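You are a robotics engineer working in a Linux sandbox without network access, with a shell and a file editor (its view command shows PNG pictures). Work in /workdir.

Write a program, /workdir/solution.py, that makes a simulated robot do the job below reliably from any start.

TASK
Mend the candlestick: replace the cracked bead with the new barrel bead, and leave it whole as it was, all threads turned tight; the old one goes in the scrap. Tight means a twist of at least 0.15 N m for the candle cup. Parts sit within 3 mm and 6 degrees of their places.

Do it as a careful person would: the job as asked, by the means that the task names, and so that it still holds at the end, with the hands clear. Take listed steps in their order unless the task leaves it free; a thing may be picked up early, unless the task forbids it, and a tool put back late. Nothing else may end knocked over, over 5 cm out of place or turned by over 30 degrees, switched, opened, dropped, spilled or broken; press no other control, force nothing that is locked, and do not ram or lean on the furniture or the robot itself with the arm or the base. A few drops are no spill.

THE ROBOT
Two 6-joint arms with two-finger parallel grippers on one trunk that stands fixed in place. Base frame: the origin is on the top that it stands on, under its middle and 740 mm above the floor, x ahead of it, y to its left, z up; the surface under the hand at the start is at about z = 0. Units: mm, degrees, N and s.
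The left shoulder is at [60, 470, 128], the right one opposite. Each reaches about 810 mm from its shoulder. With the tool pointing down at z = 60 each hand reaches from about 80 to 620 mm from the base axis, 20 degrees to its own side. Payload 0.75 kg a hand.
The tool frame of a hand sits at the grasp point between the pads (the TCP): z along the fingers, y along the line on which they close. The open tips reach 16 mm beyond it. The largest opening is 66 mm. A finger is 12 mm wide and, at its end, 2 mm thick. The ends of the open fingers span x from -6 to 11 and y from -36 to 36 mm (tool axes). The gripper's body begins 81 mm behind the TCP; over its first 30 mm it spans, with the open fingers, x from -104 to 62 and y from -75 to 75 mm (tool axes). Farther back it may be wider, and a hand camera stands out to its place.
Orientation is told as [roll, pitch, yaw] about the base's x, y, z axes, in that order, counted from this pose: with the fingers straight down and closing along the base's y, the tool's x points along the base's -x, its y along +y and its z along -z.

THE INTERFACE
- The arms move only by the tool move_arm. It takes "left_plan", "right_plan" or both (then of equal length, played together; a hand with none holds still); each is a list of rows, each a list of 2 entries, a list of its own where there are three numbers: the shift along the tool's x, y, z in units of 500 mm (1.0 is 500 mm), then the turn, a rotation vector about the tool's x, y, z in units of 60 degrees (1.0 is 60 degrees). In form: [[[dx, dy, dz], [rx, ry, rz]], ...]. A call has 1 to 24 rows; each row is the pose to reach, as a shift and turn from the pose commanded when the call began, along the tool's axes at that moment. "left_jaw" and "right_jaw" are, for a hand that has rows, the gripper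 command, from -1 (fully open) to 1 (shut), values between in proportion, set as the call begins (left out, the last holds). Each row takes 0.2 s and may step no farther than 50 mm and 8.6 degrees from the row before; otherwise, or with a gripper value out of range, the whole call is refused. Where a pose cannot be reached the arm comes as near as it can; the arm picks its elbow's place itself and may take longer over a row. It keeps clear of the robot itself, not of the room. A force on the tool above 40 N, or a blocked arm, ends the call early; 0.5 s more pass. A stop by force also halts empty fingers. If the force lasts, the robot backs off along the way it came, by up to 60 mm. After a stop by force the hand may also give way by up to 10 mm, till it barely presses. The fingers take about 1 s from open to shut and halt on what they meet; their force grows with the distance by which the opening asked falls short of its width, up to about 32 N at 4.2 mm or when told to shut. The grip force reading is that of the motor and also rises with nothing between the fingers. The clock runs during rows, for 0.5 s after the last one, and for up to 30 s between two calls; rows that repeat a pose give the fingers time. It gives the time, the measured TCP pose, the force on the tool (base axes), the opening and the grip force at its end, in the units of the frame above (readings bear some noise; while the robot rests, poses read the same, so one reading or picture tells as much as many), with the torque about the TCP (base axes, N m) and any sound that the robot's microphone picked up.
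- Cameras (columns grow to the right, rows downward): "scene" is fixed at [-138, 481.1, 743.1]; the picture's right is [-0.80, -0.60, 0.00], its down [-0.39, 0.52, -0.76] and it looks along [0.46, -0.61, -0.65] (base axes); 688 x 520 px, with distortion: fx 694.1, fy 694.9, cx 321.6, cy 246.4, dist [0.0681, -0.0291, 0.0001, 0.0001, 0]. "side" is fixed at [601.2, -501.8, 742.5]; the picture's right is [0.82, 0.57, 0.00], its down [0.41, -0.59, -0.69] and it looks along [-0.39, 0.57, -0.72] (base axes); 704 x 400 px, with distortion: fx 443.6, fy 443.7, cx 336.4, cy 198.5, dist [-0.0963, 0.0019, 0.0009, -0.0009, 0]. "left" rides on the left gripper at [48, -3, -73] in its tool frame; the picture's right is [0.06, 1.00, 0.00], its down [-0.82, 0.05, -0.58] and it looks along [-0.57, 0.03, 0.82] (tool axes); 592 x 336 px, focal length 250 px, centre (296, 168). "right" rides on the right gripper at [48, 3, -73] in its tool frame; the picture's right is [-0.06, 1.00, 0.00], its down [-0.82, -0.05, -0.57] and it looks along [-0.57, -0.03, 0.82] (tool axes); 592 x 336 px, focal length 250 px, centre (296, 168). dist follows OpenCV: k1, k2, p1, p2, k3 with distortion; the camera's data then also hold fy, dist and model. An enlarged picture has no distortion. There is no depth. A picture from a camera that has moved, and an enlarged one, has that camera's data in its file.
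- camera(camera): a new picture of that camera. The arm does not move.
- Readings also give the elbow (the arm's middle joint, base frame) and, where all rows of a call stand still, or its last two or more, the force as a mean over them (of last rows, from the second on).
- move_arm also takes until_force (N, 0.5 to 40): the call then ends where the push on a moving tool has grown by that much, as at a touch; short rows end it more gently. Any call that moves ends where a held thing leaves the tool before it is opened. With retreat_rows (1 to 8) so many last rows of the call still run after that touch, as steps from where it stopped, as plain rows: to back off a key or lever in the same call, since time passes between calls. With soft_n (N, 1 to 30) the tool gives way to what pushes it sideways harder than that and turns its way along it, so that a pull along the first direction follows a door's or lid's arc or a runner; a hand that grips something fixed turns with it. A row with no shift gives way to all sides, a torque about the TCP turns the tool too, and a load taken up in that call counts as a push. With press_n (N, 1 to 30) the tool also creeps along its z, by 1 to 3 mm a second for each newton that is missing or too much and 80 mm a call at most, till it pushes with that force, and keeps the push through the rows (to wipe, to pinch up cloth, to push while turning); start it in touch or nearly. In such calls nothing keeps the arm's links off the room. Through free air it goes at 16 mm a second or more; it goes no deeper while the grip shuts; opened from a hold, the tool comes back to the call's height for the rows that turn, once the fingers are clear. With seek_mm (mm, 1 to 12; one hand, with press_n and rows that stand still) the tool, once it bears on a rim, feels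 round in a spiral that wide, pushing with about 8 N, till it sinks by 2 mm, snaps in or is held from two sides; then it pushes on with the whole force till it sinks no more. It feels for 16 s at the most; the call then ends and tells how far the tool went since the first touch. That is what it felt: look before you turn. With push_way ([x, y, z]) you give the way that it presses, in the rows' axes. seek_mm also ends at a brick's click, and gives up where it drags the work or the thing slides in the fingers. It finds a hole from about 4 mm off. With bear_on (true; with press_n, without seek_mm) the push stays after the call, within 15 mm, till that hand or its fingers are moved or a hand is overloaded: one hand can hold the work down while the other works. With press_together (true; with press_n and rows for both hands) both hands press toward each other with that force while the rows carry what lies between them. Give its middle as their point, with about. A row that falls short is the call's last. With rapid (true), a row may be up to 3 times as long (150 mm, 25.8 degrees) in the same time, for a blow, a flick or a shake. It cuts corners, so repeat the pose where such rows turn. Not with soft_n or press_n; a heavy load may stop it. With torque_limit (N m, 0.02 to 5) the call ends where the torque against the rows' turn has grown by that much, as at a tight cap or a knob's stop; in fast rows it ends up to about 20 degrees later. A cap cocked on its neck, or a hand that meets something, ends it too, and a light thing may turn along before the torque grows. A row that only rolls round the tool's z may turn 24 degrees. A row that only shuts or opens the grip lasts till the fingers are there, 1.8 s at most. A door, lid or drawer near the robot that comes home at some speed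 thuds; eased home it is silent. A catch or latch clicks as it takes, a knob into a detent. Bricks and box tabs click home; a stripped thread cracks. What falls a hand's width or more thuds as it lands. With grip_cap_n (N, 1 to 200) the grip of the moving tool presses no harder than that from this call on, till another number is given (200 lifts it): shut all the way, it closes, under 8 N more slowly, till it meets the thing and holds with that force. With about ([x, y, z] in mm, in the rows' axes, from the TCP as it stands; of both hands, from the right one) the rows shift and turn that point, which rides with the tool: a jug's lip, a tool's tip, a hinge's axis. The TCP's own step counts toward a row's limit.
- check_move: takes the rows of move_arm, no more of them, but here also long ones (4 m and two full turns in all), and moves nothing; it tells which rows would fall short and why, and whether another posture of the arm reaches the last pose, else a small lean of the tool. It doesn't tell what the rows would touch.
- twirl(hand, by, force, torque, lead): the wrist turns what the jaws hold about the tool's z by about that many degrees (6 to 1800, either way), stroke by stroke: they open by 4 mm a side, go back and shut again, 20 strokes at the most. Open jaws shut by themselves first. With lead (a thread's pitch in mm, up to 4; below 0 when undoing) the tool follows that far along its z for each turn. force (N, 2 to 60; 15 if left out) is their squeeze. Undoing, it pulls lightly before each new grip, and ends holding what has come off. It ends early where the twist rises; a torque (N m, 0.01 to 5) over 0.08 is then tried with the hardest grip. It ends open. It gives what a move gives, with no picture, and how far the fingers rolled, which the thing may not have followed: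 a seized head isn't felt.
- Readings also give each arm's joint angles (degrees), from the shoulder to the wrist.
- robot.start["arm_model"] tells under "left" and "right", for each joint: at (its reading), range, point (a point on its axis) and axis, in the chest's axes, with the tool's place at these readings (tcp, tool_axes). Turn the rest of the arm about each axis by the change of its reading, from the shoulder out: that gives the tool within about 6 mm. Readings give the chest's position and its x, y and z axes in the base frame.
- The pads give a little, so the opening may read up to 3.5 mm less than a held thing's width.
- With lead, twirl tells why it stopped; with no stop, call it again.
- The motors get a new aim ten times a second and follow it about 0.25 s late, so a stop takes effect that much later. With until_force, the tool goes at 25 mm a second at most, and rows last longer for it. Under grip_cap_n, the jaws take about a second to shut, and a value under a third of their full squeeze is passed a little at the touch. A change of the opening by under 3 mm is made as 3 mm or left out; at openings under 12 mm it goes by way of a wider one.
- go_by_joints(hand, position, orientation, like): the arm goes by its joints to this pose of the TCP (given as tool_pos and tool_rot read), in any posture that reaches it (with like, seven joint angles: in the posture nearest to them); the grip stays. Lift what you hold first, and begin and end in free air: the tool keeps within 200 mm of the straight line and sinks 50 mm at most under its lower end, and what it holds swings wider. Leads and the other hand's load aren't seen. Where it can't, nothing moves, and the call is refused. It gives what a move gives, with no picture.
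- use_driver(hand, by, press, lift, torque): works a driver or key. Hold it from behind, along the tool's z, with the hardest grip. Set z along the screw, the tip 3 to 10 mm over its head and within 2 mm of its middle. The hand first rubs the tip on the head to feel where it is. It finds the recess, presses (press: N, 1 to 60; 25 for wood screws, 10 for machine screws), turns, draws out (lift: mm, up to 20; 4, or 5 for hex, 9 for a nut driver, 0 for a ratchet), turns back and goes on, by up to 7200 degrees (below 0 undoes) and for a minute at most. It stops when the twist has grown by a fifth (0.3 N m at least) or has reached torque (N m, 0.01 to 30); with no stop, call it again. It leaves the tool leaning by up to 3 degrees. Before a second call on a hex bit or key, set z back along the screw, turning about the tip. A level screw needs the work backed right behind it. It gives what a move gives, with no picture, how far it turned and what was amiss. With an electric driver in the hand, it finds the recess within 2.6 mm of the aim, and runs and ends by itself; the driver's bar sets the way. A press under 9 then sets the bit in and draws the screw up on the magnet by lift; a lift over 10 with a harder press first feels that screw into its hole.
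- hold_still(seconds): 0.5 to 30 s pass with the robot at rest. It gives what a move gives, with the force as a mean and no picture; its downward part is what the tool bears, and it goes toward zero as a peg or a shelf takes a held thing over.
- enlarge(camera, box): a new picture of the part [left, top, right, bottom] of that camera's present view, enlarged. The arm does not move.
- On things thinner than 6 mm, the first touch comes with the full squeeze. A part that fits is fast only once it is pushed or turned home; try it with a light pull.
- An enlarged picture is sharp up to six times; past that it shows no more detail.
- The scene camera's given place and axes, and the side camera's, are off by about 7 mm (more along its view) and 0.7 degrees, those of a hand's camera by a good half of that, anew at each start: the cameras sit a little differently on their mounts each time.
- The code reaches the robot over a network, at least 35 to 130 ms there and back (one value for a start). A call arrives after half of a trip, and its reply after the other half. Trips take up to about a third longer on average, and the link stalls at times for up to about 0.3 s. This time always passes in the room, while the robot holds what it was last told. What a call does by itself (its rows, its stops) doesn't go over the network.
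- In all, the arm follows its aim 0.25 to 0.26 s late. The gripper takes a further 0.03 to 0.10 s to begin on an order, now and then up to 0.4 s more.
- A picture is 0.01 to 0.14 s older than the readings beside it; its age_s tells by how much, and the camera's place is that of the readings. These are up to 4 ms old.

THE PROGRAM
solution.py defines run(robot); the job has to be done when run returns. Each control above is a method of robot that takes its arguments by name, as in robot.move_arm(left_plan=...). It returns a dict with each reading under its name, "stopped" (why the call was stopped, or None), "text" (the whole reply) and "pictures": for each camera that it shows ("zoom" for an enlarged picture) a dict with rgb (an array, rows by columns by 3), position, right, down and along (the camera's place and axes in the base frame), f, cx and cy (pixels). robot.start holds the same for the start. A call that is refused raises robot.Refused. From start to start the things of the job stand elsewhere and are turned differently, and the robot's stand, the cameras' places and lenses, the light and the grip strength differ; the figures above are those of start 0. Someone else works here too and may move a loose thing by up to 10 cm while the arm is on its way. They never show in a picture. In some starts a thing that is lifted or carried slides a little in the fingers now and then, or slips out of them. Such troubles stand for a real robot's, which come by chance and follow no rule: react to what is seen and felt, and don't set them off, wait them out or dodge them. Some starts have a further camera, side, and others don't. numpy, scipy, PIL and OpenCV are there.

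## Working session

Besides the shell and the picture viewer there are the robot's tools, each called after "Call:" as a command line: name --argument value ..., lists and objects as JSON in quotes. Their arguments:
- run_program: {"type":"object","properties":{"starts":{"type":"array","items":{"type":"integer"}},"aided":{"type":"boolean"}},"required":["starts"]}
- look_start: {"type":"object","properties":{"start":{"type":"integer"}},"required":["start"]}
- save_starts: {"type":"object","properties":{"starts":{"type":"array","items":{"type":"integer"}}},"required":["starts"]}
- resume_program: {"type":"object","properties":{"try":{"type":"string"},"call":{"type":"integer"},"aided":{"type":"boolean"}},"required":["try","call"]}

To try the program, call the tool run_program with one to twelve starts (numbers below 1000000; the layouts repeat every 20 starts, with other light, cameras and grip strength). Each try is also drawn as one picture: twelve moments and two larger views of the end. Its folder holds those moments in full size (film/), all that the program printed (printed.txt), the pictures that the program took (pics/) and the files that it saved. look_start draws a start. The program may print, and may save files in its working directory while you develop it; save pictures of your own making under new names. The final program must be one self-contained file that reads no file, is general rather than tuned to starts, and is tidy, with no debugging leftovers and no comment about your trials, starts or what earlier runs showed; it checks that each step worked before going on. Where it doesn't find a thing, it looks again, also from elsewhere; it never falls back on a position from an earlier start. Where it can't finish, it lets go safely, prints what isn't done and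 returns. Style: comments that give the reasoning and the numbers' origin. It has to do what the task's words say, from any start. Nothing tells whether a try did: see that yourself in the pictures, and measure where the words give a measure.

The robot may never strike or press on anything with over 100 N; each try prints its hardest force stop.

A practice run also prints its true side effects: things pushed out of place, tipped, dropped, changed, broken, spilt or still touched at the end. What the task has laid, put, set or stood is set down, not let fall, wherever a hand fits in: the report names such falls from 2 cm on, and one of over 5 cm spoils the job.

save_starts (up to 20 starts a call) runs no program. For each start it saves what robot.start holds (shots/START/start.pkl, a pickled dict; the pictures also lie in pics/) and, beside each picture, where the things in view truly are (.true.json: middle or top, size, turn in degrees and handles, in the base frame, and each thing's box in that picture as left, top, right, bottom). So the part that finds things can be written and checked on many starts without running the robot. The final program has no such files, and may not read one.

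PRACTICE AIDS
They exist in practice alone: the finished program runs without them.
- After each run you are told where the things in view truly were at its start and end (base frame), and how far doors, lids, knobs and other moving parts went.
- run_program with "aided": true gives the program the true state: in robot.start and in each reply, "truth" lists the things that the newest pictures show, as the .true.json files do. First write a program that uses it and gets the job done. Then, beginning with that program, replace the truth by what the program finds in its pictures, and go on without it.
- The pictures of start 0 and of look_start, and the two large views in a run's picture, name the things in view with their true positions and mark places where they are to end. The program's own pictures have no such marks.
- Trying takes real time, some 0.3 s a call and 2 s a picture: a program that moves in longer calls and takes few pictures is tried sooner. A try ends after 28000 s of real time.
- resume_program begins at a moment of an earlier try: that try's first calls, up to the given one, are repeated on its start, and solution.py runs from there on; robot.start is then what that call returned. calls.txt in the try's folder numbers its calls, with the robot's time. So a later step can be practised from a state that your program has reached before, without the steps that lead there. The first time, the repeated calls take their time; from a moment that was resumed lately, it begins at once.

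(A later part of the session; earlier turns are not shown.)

```bash
cd /workdir; cut -c1-250 runs/007_start9/printed.txt
```

```text
  fit [1] ['scene'] OK share 0.72 surprise 1 stick [307.41 -82.96   0.  ] tilt 0.0
   cam-reading [-0.58  0.45  0.01]
  fingers 2 right True 0.72 1 [ 0.12  0.03 -0.23] [ 1.22 -0.84  3.52]
   cam-reading [-0.58  0.45  0.11]
  fit [3] ['right'] OK share 0.71 surprise 4 stick [306.35 -92.52  -0.  ] tilt 0.0
right off [ 0.46  0.24 -0.07 -3.28  0.19 -0.68] [0.84 0.58 0.61 0.62 0.64 1.69] mount [ 1.09 -0.68  3.45] miss [ 8.69 -2.38 -2.32]
   cam-reading [-0.56  0.08 -0.06]
  fit [4] ['right'] OK share 0.79 surprise 7 stick [300.35 -95.08   0.  ] tilt 0.0
right off [ 0.44 -0.24  0.36 -2.56  0.78 -0.58] [0.79 0.53 0.57 0.27 0.5  0.43] mount [ 1.68 -0.49  3.88] miss [-6.34 -1.77  1.83]
   cam-reading [-0.6   0.63  0.19]
  fit [5] ['right'] OK share 0.83 surprise 12 stick [302.2  -92.39  -0.  ] tilt 0.0
right off [ 0.8  -0.29  0.15 -3.18  0.71 -0.7 ] [0.76 0.41 0.51 0.13 0.25 0.3 ] mount [ 1.75 -0.43  4.05] miss [-1.87  2.89  3.37]
   cam-reading [-0.76  0.3  -0.4 ]
  fit [6] ['right'] OK share 0.81 surprise 2 stick [302.31 -92.82   0.  ] tilt 0.0
right off [ 0.77 -0.52  0.2  -3.16  0.75 -0.76] [0.74 0.31 0.5  0.05 0.23 0.21] mount [ 1.74 -0.41  4.1 ] miss [-2.16 -0.46 -0.72]
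   cam-reading [-0.39  0.26 -0.16]
  fit [7] ['right'] OK share 0.73 surprise 6 stick [302.47 -93.55  -0.  ] tilt 0.0
right off [ 0.73 -0.92  0.44 -3.15  0.54 -0.64] [0.72 0.27 0.48 0.05 0.18 0.19] mount [ 1.67 -0.54  4.13] miss [-1.51 -1.15 -0.05]
   cam-reading [-0.65  0.44  0.2 ]
  fit [8] ['right'] OK share 0.77 surprise 4 stick [302.64 -93.38  -0.  ] tilt 0.0
right off [ 0.71 -0.89  0.77 -3.14  0.63 -0.63] [0.71 0.26 0.43 0.05 0.17 0.19] mount [ 1.67 -0.54  4.17] miss [1.04 0.83 2.58]
no 0
no 1
   cam-reading [-0.9   0.04  0.34]
  fit [9] ['left'] OK share 0.84 surprise 1 stick [302.87 -93.33  -0.  ] tilt 0.0
left off [ 0.27 -0.18 -0.14 -0.61 -0.13 -0.62] [0.72 0.61 0.65 0.93 1.14 1.57] mount [-1.23 -0.43 -0.8 ] miss [-2.24 -0.84  3.59]
   cam-reading [-0.85 -0.02  0.39]
  fit [10] ['left'] OK share 0.85 surprise 2 stick [303.36 -93.28  -0.  ] tilt 0.0
left off [ 0.67 -0.08 -0.11 -0.85 -1.25  0.09] [0.56 0.55 0.64 0.09 0.67 0.77] mount [ 0.28 -1.25 -4.65] miss [-5.18 -4.5  -0.47]
no 4
   cam-reading [-0.99 -0.13  0.47]
  fit [11] ['left'] OK share 0.84 surprise 2 stick [302.47 -92.5   -0.  ] tilt 0.0
left off [ 0.72 -0.27 -0.09 -0.85 -0.97 -0.12] [0.55 0.53 0.6  0.08 0.39 0.54] mount [ 2.44 -0.66 -3.8 ] miss [-0.35 -0.36  2.35]
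   t55.9 right [301.7  -93.54 244.37] lean 0.3 F [-4.0, -7.3, -4.3] Tz -0.09 w 66.0 0.0 
   t56.9 right [303.72 -91.73 233.92] lean 0.2 F [1.8, 1.6, 1.8] Tz 0.0 w 66.0 0.0 
   t57.9 right [302.32 -92.77 241.11] lean 0.1 F [0.6, 0.8, -2.8] Tz -0.04 w 66.0 0.1 
   t58.8 right [301.1  -91.4  237.43] lean 0.4 F [1.3, 0.6, 2.0] Tz 0.04 w 66.0 0.0 
   t59.8 right [304.   -93.51 237.22] lean 0.1 F [3.7, 6.3, 1.0] Tz 0.06 w 66.0 0.0 
   cam-reading [-0.06  0.13 -0.19]
  fit [12] ['right'] OK share 0.75 surprise 9 stick [303.23 -92.59  -0.  ] tilt 0.0
   t61.8 right [303.07 -92.   203.04] lean 0.3 F [4.3, 7.0, 1.9] Tz -0.04 w 46.0 0.1 
   cam-reading [-0.59  0.45  0.04]
  fit [13] ['right'] OK share 0.67 surprise 3 stick [303.   -92.55  -0.  ] tilt 0.0
[-0.4   1.5  -0.15]
   t63.6 right [303.81 -92.46 202.77] lean 0.3 F [-1.3, -3.1, -0.3] Tz -0.01 w 28.6 32.9 
[('candle cup', [305.0, -90.0, 188.0], -90.0, 0), ('candlestick foot', [305.0, -90.0, 88.0], -90.0, 0)]
   t128.5 right [306.18 -88.98 196.13] lean 0.5 F [3.3, 4.3, 1.5] Tz -0.05 w 66.0 0.1 
    >> ['fingers rolled: -60.0', 'strokes: 4']
t: 128.5
left_tool_pos: [216.5, 306.9, 275.0]
left_tool_rot: [0.2, -8.4, -28.4]
left_contact_force: [-0.3, 0.5, -1.2]
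left_mean force: [0.1, -0.02, 0.21]
left_ft_torque: [0.0, 0.02, -0.03]
left_grip_width: 66.0
left_gripper_force: 0.1
left_joint angles: [48.9, -29.5, 0.0, 109.1, -3.1, 92.6, 20.1]
left_elbow: [-3.0, 542.0, 417.8]
right_tool_pos: [304.2, -86.5, 198.8]
right_tool_rot: [-3.0, -0.9, -162.1]
right_contact_force: [3.3, 4.3, 1.5]
right_mean force: [3.82, 5.08, 2.42]
right_ft_torque: [-0.12, -0.01, -0.05]
right_grip_width: 66.0
right_gripper_force: 0.1
right_joint angles: [56.2, 18.3, 0.0, 71.0, 2.9, 89.6, -141.6]
right_elbow: [143.8, -344.9, 393.9]
chest position: [-0.0, -0.0, 128.0]
chest axes: [[1.0, 0.0, 0.0], [0.0, 1.0, 0.0], [0.0, 0.0, 1.0]]
fingers rolled: -60.0
strokes: 4
[('green ball bead', [305.0, -90.0, 46.0], -90.0, 0), ('drip pan', [305.0, -90.0, 170.0], -89.0, 0), ('candle cup', [305.0, -90.0, 188.0], -30.0, 0), ('candlestick foot', [305.0, -90.0, 88.0], -90.0, 0)]
   t149.7 right [304.75 -93.66 194.23] lean 0.9 F [-2.3, -3.7, -3.5] Tz -0.03 w 43.0 0.0 
    >> ['fingers rolled: -90.0', 'strokes: 2']

[('green ball bead', [305.0, -90.0, 46.0], -90.0, 0), ('drip pan', [305.0, -90.0, 170.0], -89.0, 0), ('candle cup', [305.0, -90.0, 188.0], 59.0, 0), ('candlestick foot', [305.0, -90.0, 88.0], -90.0, 0)]
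   t163.3 right [304.46 -92.14 195.31] lean 0.7 F [-0.1, -0.4, -1.2] Tz 0.04 w 43.9 0.0 
    >> ['fingers rolled: -90.0', 'strokes: 2']

[('green ball bead', [305.0, -90.0, 46.0], -89.0, 0), ('drip pan', [305.0, -90.0, 170.0], -89.0, 0), ('candle cup', [305.0, -90.0, 188.0], 149.0, 0), ('candlestick foot', [305.0, -90.0, 88.0], -89.0, 0)]
```

```bash
cd /workdir && wc -l src/*.py e.py && cat src/a_geom.py src/b_vision.py
```

```text
  191 src/a_geom.py
  307 src/b_vision.py
  246 src/c_arm.py
   34 src/dev.py
   49 e.py
  827 total
import cv2
import numpy as np

UP = np.array([0.0, 0.0, 1.0])
DEG = np.pi / 180


class Trouble(Exception):
    """A step could not be done, nor put right."""


# ---------------------------------------------------------------- geometry

def norm(v):
    return np.linalg.norm(v, axis=-1)


def unit(v):
    return v / (norm(v)[..., None] + 1e-12)


def ramp(x, zero, one):
    return np.clip((x - zero) / (one - zero), 0, 1)


def rotation(vector):
    return cv2.Rodrigues(np.asarray(vector, float))[0]


def rotvec(matrix):
    return cv2.Rodrigues(np.ascontiguousarray(matrix))[0].ravel()


def squared_up(axes):
    """The rotation nearest to three rounded axes."""
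    u, _, vt = np.linalg.svd(np.array(axes, float).T)
    return u @ vt


def angle(a, b):
    return np.arccos(np.clip(unit(a) @ unit(b), -1, 1)) / DEG


def heading(v):
    return np.arctan2(v[1], v[0]) / DEG


def level(azimuth):
    return np.array([np.cos(azimuth * DEG), np.sin(azimuth * DEG), 0.0])


def from_rpy(roll, pitch, yaw):
    """Tool axes, as columns, from the interface's three angles."""
    return (rotation([0, 0, yaw * DEG]) @ rotation([0, pitch * DEG, 0])
            @ rotation([roll * DEG, 0, 0]) @ np.diag([-1.0, 1.0, -1.0]))


def hand_axes(azimuth, lean):
    """Fingers down, leaning forward along an azimuth; the jaws close level."""
    return from_rpy(0, -lean, azimuth)


def turns_about(point, axes=np.eye(3)):
    """Twists (turn, shift at the origin) of unit turns about lines through a point."""
    return np.vstack([axes, np.cross(point, axes.T).T])


def shifts_along(axes=np.eye(3)):
    return np.vstack([np.zeros((3, 3)), axes])


# ---------------------------------------------------------------- the parts

def rounded(radius, end_radius, height, power):
    """Profile of a bead with flat ends: power 2 gives a ball, power 1 a barrel."""
    t = np.linspace(-1, 1, 11)
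    r = (radius ** power - (radius ** power - end_radius ** power) * t * t) ** (1 / power)
    return np.c_[r, (t + 1) * height / 2]


# Every part is turned about its bore. Each is given as convex pieces: a colour
# and a profile of (radius, height above the part's underside) in mm, measured
# from the parts' outlines in enlarged pictures.
SHAPES = {
    'foot': [('brass', [(56.1, 0), (56.1, 7.4), (50.5, 11.3), (14, 22)])],
    'green': [('green', rounded(20.2, 12.9, 32, 2))],
    'spacer': [('brass', [(11.5, 0), (13.35, 1.8), (13.35, 10.2), (11.5, 12)])],
    'barrel': [('blue', rounded(17.7, 12.5, 30, 1))],
    'orange': [('orange', rounded(17.0, 10.4, 27, 2))],
    'purple': [('purple', [(8.75, 0), (14.5, 6), (14.5, 14), (8.75, 20)])],
    'pan': [('brass', [(10, 0), (24.9, 2.9), (27.8, 5.1), (27.8, 14)])],
    'cup': [('brass', [(8.9, 0), (8.9, 11)]),
            ('brass', [(8.9, 11), (14.4, 15), (14.4, 35.7)]),
            ('brass', [(14.4, 35.7), (15.9, 38.4), (15.9, 40)])],
    'rod': [('steel', [(3, 0), (3, 175), (2, 176)])],
}
RING = np.array([level(a) for a in np.arange(0, 360, 6)])


class Piece:
    """A convex solid of revolution, set at a height on its body's axis."""

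    def __init__(self, colour, profile, height):
        self.colour = colour
        self.r, self.z = (np.array(profile, float) + [0, height]).T
        self.points = (self.r[:, None, None] * RING + self.z[:, None, None] * UP).reshape(-1, 3)

    def contains(self, local):
        radius = np.interp(local[..., 2], self.z, self.r, left=0, right=0)
        return local[..., 0] ** 2 + local[..., 1] ** 2 < radius ** 2


def pieces_of(stack):
    return [Piece(colour, profile, height) for shape, height in stack for colour, profile in SHAPES[shape]]


# ---------------------------------------------------------------- what is believed

class Belief:
    """One Gaussian over all that is unsure: the arms' and cameras' errors and the things' places."""

    def __init__(self):
        self.x, self.cov = np.zeros(0), np.zeros((0, 0))

    def add(self, sigma):
        slots = len(self.x) + np.arange(len(sigma))
        self.x = np.pad(self.x, (0, len(sigma)))
        self.cov = np.pad(self.cov, (0, len(sigma)))
        self.reset(slots, 0, sigma)
        return slots

    def reset(self, slots, value, sigma):
        self.x[slots] = value
        self.cov[slots, :] = 0
        self.cov[:, slots] = 0
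        self.cov[slots, slots] = np.square(sigma)

    def widen(self, slots, sigma):
        self.cov[slots, slots] += np.square(sigma)

    def spread(self, slots, twists):
        """Twists that belong to some slots, as columns of the whole state."""
        out = np.zeros((6, len(self.x)))
        out[:, slots] = twists
        return out


class Body:
    """A thing turned about its z axis. It rests in the room or rides in a hand."""

    def __init__(self, belief, name, stack):
        self.belief, self.name = belief, name
        self.slots = belief.add(np.ones(6))
        self.axes, self.holder = np.eye(3), None
        self.restack(stack)

    def restack(self, stack):
        self.pieces = pieces_of(stack)
        self.height = max(p.z[-1] for p in self.pieces)
        self.radius = max(p.r.max() for p in self.pieces)

    def put(self, base, sigma, tilt=0.02, axes=np.eye(3), holder=None):
        """Starts afresh from a pose in the room; the sigmas are in mm and degrees."""
        middle = base + axes[:, 2] * self.height / 2
        if holder:
            tcp, tool = holder.pose()
            middle, axes = tool.T @ (middle - tcp), tool.T @ axes
        self.axes, self.holder, self.pivot = axes, holder, self.height / 2
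        self.belief.reset(self.slots, np.r_[0, 0, 0, middle], np.r_[np.full(3, tilt * DEG), np.ones(3) * sigma])

    def local_pose(self):
        x = self.belief.x[self.slots]
        axes = rotation(x[:3]) @ self.axes
        return x[3:] - axes[:, 2] * self.pivot, axes

    def pose(self):
        """The middle of the underside and the axes, in the room."""
        base, axes = self.local_pose()
        if self.holder:
            tcp, tool = self.holder.pose()
            return tcp + tool @ base, tool @ axes
        return base, axes

    def at(self, height=0.0):
        base, axes = self.pose()
        return base + height * axes[:, 2]

    def twists(self):
        frame = self.holder.pose()[1] if self.holder else np.eye(3)
        own = np.hstack([turns_about(self.at(self.pivot), frame), shifts_along(frame)])
        return self.belief.spread(self.slots, own) + (self.holder.twists() if self.holder else 0)


# ---------------------------------------------------------------- seeing

# Hue, its half width (degrees) and the least saturation of each glaze and of brass.
COLOURS = {'blue': (226, 18, 0.42), 'green': (148, 28, 0.35), 'orange': (29, 14, 0.5),
           'purple': (272, 24, 0.35), 'brass': (42, 18, 0.38), 'red': (358, 14, 0.42)}


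def likeness(rgb, colour):
    """From 0 to 1: how well each pixel matches a colour."""
    hue, sat, val = cv2.split(cv2.cvtColor(np.ascontiguousarray(rgb, np.float32) / 255, cv2.COLOR_RGB2HSV))
    middle, width, least = COLOURS[colour]
    return (ramp(np.abs((hue - middle + 180) % 360 - 180), width + 6, width - 2)
            * ramp(sat, least - 0.08, least + 0.08) * ramp(val * sat, 0.04, 0.09))


class FixedCamera:
    """A camera in the room; its given pose is off by about 7 mm and 0.7 degrees."""

    def __init__(self, belief, name):
        self.belief, self.name = belief, name
        self.slots = belief.add([0.7 * DEG] * 3 + [9] * 3)

    def camera_pose(self, view):
        x = self.belief.x[self.slots]
        return view.given_place + x[3:], rotation(x[:3]) @ view.given_axes

    def camera_twists(self, view):
        return self.belief.spread(self.slots, np.hstack([turns_about(view.place), shifts_along()]))


class View:
    """A picture without distortion, seen from where its camera is believed to be."""

    def __init__(self, picture, camera):
        self.camera, self.rgb = camera, np.asarray(picture['rgb'], np.float32)
        self.given_place = np.array(picture['position'], float)
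        self.given_axes = squared_up([picture['right'], picture['down'], picture['along']])
        self.f, self.centre = picture['f'], np.array([picture['cx'], picture['cy']], float)
        self.size = np.array(self.rgb.shape[1::-1])
        if picture.get('dist') is not None:
            ideal = np.array([[self.f, 0, self.centre[0]], [0, self.f, self.centre[1]], [0, 0, 1]])
            lens = ideal.copy()
            lens[1, 1] = picture.get('fy', self.f)
            self.rgb = cv2.undistort(self.rgb, lens, np.array(picture['dist'], float), None, ideal)

    def refresh(self):
        self.place, self.axes = self.camera.camera_pose(self)
        return self

    def depth(self, points):
        return (points - self.place) @ self.axes[:, 2]

    def pixel(self, points):
        d = (points - self.place) @ self.axes
        return self.centre + self.f * d[..., :2] / np.maximum(d[..., 2:], 1.0)

    def ray(self, pixels):
        uv = (np.asarray(pixels, float) - self.centre) / self.f
        return unit(np.concatenate([uv, np.ones_like(uv[..., :1])], -1) @ self.axes.T)

    def on_level(self, pixels, z):
        ray = self.ray(pixels)
        return self.place + ray * (z - self.place[2]) / np.minimum(ray[..., 2:], -1e-3)

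    def shows(self, points, margin=3):
        uv = self.pixel(points)
        return ((uv > margin) & (uv < self.size - margin)).all(-1) & (self.depth(points) > 10)

    def sample(self, pixels, image=None):
        uv = (pixels - 0.5).astype(np.float32)
        return cv2.remap(self.rgb if image is None else image, uv[..., 0], uv[..., 1],
                         cv2.INTER_LINEAR, borderMode=cv2.BORDER_REPLICATE)

    def across(self, points, normals, steps):
        """Colours along each point's normal, smoothed along the outline."""
        line = self.pixel(points)[:, None] + normals[:, None] * steps[:, None]
        tangent = (normals[:, ::-1] * [-1, 1])[:, None]
        return sum(self.sample(line + k * tangent) for k in (-1.5, 0, 1.5)) / 3

    def pull(self, points, normals):
        """Rows that tell how far (mm) a twist of these points moves them along their normals."""
        lean = -((self.pixel(points) - self.centre) * normals).sum(1) / self.f
        direction = np.c_[normals, lean] @ self.axes.T
        return np.c_[np.cross(points, direction), direction]


SIGHT_LINE = np.r_[np.arange(-20, 30, 2.0), np.arange(30, 220, 5.0)]


def outlines(view, bodies, spacing=5):
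    """Yields (body, piece, points, outward normals in the picture) of the outlines in sight."""
    poses = [body.pose() for body in bodies]
    for body, (base, axes) in zip(bodies, poses):
        for piece in body.pieces:
            cloud = base + piece.points @ axes.T
            if view.depth(cloud).min() < 10:
                continue
            uv = view.pixel(cloud)
            hull = cv2.convexHull(uv.astype(np.float32), returnPoints=False)[:, 0]
            hull = np.r_[hull, hull[0]]
            sides = np.diff(uv[hull], axis=0)
            run = np.r_[0, np.cumsum(norm(sides) + 1e-9)]
            along = np.arange(0, run[-1], spacing)
            points = np.stack([np.interp(along, run, cloud[hull, k]) for k in range(3)], 1)
            normals = unit(sides)[np.searchsorted(run, along, 'right') - 1][:, ::-1] * [1, -1]
            normals *= np.sign(((view.pixel(points) - uv.mean(0)) * normals).sum(1))[:, None]
            seen = view.shows(points)
            points, normals = points[seen], normals[seen]
            # A line of sight just outside the outline must not meet a piece in
            # front of it, nor one of the same colour behind it.
            line = ((points + 0.4 * normals @ view.axes[:, :2].T)[:, None]
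                    + unit(view.place - points)[:, None] * SIGHT_LINE[:, None])
            seen = np.ones(len(points), bool)
            for other, (other_base, other_axes) in zip(bodies, poses):
                local = (line - other_base) @ other_axes
                for cover in other.pieces:
                    if cover is not piece:
                        hit = cover.contains(local)
                        seen &= ~(hit if cover.colour == piece.colour else hit[:, SIGHT_LINE > -2]).any(1)
            if seen.sum() > 2:
                yield body, piece, points[seen], normals[seen]


def find_edges(view, points, normals, colour, reach):
    """Distance (px) along each normal to where a colour ends, and whether it was found."""
    side = 4
    steps = np.arange(-reach - side, reach + side + 1.0)
    rgb = view.across(points, normals, steps)
    contrast = np.pad(norm(rgb[:, 2:] - rgb[:, :-2]), ((0, 0), (1, 1)))
    inside = -np.log(rgb.mean(2) + 8) * 1.5 if colour == 'dark' else likeness(rgb, colour)
    total = np.pad(np.cumsum(inside, 1), ((0, 0), (1, 0)))
    i = np.arange(side, len(steps) - side)
    drop = (total[:, i] - total[:, i - side] - total[:, i + side + 1] + total[:, i + 1]) / side
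    if colour == 'steel':
        drop = np.ones_like(drop)
    best = (np.clip(drop, 0, 1) * np.sqrt(contrast[:, i]) * (1 - 0.4 * (steps[i] / reach) ** 2)).argmax(1)
    rows, near = np.arange(len(best)), np.arange(-2, 3)
    weight = contrast[rows[:, None], i[best][:, None] + near] ** 2
    offset = steps[i[best]] + weight @ near / (weight.sum(1) + 1e-6)
    return offset, (drop[rows, best] > 0.4) & (contrast[rows, i[best]] > 8)


def adjust(belief, measure, reaches):
    """Fits the belief to edges, searched over ever shorter reaches (mm).

    measure(reach) gives, for each edge, how it depends on the state, its
    offset and its noise. The covariance after the fit and the surprise (the
    squared step in sigmas) are returned; the caller takes the fit or drops it.
    """
    for reach in reaches:
        rows, offsets, noise = measure(reach)
        moved = belief.x - belief.before
        step = np.zeros(len(belief.x))
        for scale in np.geomspace(reach, reach / 4, 5):
            weight = (1 + ((offsets - rows @ step) / np.maximum(scale, noise)) ** 2) ** -2 / noise ** 2
            information = belief.information + rows.T @ (rows * weight[:, None])
            step = np.linalg.solve(information, rows.T @ (weight * offsets) - belief.information @ moved)
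        belief.x = belief.x + step
    moved = belief.x - belief.before
    return np.linalg.inv(information), moved @ belief.information @ moved


def best_shift(view, body, bodies, reach):
    """The shift in the picture (px) at which a body's colours match best."""
    scale = min(1.0, view.depth(body.at(body.height / 2)) / view.f * 1.2)
    small = cv2.resize(view.rgb, None, fx=scale, fy=scale, interpolation=cv2.INTER_AREA)
    owner = np.zeros(small.shape[:2], np.int32)
    layers = []
    for other in bodies:
        base, axes = other.pose()
        for piece in other.pieces:
            if piece.colour != 'steel':
                far = abs((view.place - base) @ axes[:, 2] - piece.z.mean()) + norm(view.place - base)
                code = list(COLOURS).index(piece.colour) + 1 if other is body else -1
                layers.append((far, code, view.pixel(base + piece.points @ axes.T)))
    for _, code, uv in sorted(layers, key=lambda layer: -layer[0]):
        cv2.fillConvexPoly(owner, cv2.convexHull(np.round(uv * scale - 0.5).astype(np.int32)), code)
    pad = int(reach * scale) + 1
    score = np.zeros((2 * pad + 1, 2 * pad + 1), np.float32)
    for code, colour in enumerate(COLOURS, 1):
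        mask = (owner == code).astype(np.float32)
        if mask.sum() > 4:
            around = cv2.dilate(mask, np.ones((7, 7))) * (owner == 0)
            image = cv2.copyMakeBorder(likeness(small, colour), pad, pad, pad, pad, cv2.BORDER_CONSTANT)
            score += cv2.matchTemplate(image, (mask - 0.7 * around).astype(np.float32), cv2.TM_CCORR) / np.sqrt(mask.sum())
    steps = np.arange(-pad, pad + 1) / pad
    score *= 1 - 0.08 * np.add.outer(steps ** 2, steps ** 2)
    if score.max() <= 0:
        return np.zeros(2)
    return (np.array(np.unravel_index(score.argmax(), score.shape))[::-1] - pad) / scale


def fit(belief, views, bodies, least=0.3, surprise_limit=45):
    """Fits bodies to pictures. Keeps the result only if each body's outline was truly met."""
    belief.before, belief.information = belief.x.copy(), np.linalg.inv(belief.cov)
    cov, doubt = belief.cov, 1.5
    for view in views:
        for body in bodies:
            view.refresh()
            middle = body.at(body.height / 2)[None].repeat(2, 0)
            rows = view.pull(middle, np.eye(2)) @ (body.twists() - view.camera.camera_twists(view))
            spread = rows @ cov @ rows.T
            sigma, px = np.sqrt(np.linalg.eigvalsh(spread)[1]), view.f / max(view.depth(middle[0]), 30)
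            doubt = max(doubt, min(2 * sigma, 10))
            if sigma > 1.2:
                shift = best_shift(view, body, bodies, min(3.5 * sigma + 2, 60) * px) / px
                gain = cov @ rows.T @ np.linalg.inv(spread + np.eye(2))
                belief.x, cov = belief.x + gain @ shift, cov - gain @ rows @ cov
    met = {}

    def measure(reach):
        found = [(np.zeros((0, len(belief.x))), np.zeros(0), np.zeros(0))]
        met.update({body: np.zeros(2) for body in bodies})
        for view in views:
            camera = view.refresh().camera.camera_twists(view)
            twists = {body: body.twists() - camera for body in bodies}
            for body, piece, points, normals in outlines(view, bodies):
                if piece.colour == 'steel' and reach > 2.1:
                    continue
                px = view.f / view.depth(points)
                offset, good = find_edges(view, points, normals, piece.colour, int(max(3, reach * px.mean())))
                # Edges of one piece err together, so a long outline counts as about ten.
                noise = np.maximum(0.12, 0.4 / px) * np.sqrt(max(1, good.sum() / 10))
                found.append(((view.pull(points, normals) @ twists[body])[good], (offset / px)[good], noise[good]))
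                met[body] += (good & (abs(offset) < np.maximum(0.6 * px, 1.0))).sum(), len(points)
        return [np.concatenate(column) for column in zip(*found)]

    cov, surprise = adjust(belief, measure, np.r_[np.geomspace(doubt + 1.5, 1.5, 3 + int(doubt / 2)), 1.2, 1.2])
    share = min(hits / max(count, 20) for hits, count in met.values())
    good = share > least and surprise < surprise_limit
    note('fit', views, bodies, good, share, surprise)
    if good:
        belief.cov = (cov + cov.T) / 2
    else:
        belief.x = belief.before
    return share if good else 0


# The outline of a fingertip as the hand's camera sees it, in tool axes with y
# counted from the pad's face: outer edge, tip and far edge.
FINGER = np.array([(12.6, 7.4, 3), (10, 1.6, 16), (10, 0.25, 16), (0.2, 0.15, 16), (-1.4, 0.75, -1)])


def finger_outline(view, opening):
    """Points (tool axes) on both fingertips' outlines and their outward normals in the picture."""
    tcp, tool = view.camera.pose()
    points, normals = [], []
    for side in (-1, 1):
        corners = (FINGER + [0, opening / 2, 0]) * [1, side, 1]
        uv = view.pixel(tcp + corners @ tool.T)
        for k, count in ((0, 12), (2, 12), (3, 12)):
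            t = np.linspace(0.12, 0.88, count)[:, None]
            normal = unit(uv[k + 1] - uv[k])[::-1] * [1, -1]
            points.append(corners[k] * (1 - t) + corners[k + 1] * t)
            normals.append(np.tile(normal * np.sign((uv[k] + uv[k + 1] - uv[0] - uv[-1]) @ normal), (count, 1)))
    return np.vstack(points), np.vstack(normals)


def fit_fingers(belief, view):
    """Finds how a hand's camera sits on its mount from where it sees the open fingertips."""
    arm = view.camera
    belief.before, belief.information = belief.x.copy(), np.linalg.inv(belief.cov)
    tcp, tool = arm.pose()
    local, normals = finger_outline(view.refresh(), arm.opening)
    steps = np.arange(-16, 16.1, 1.0)
    tries = np.stack(np.meshgrid(steps, steps, steps), -1).reshape(-1, 3)[::2]
    uv = view.pixel(tcp + (local[::2] - tries[:, None]) @ tool.T)
    light = np.log(cv2.GaussianBlur(view.rgb.mean(2), (0, 0), 2) + 8)
    rise = view.sample(uv + 4 * normals[::2], light) - view.sample(uv - 4 * normals[::2], light)
    belief.x[arm.mount[3:]] += tries[np.sqrt(np.clip(rise, 0, 1.5)).sum(1).argmax()]
    met = []

    def measure(reach):
        local, normals = finger_outline(view.refresh(), arm.opening)
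        tcp, tool = arm.pose()
        points = tcp + local @ tool.T
        px = view.f / view.depth(points)
        offset, good = find_edges(view, points, normals, 'dark', int(max(3, reach * px.mean())))
        met.append((good & (abs(offset) < 0.3 * px)).mean())
        rows = view.pull(points, normals) @ (arm.twists() - arm.camera_twists(view))
        return rows[good], (offset / px)[good], np.full(good.sum(), 0.5)

    cov, surprise = adjust(belief, measure, (2, 1.5, 1, 1))
    good = met[-1] > 0.7
    note('fingers', view, good, met[-1], surprise)
    if good:
        belief.cov = (cov + cov.T) / 2
    else:
        belief.x = belief.before
    return good


def blobs(view, colour, z, radius):
    """Places on a level where a patch of a colour, of about this radius, would lie; likeliest first."""
    mask = (likeness(view.rgb, colour) > 0.4).astype(np.uint8)
    mask = cv2.morphologyEx(mask, cv2.MORPH_CLOSE, np.ones((3, 3)))
    found = []
    for contour in cv2.findContours(mask, cv2.RETR_EXTERNAL, cv2.CHAIN_APPROX_SIMPLE)[0]:
        moments = cv2.moments(cv2.convexHull(contour))
        if moments['m00'] > 12:
            place = view.refresh().on_level(np.array([moments['m10'], moments['m01']]) / moments['m00'] + 0.5, z)
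            size = moments['m00'] / (np.pi * (radius * view.f / max(view.depth(place), 1)) ** 2)
            if 0.2 < size < 2.5:
                found.append((abs(np.log(size)), place))
    return [place for _, place in sorted(found, key=lambda item: item[0])]
```

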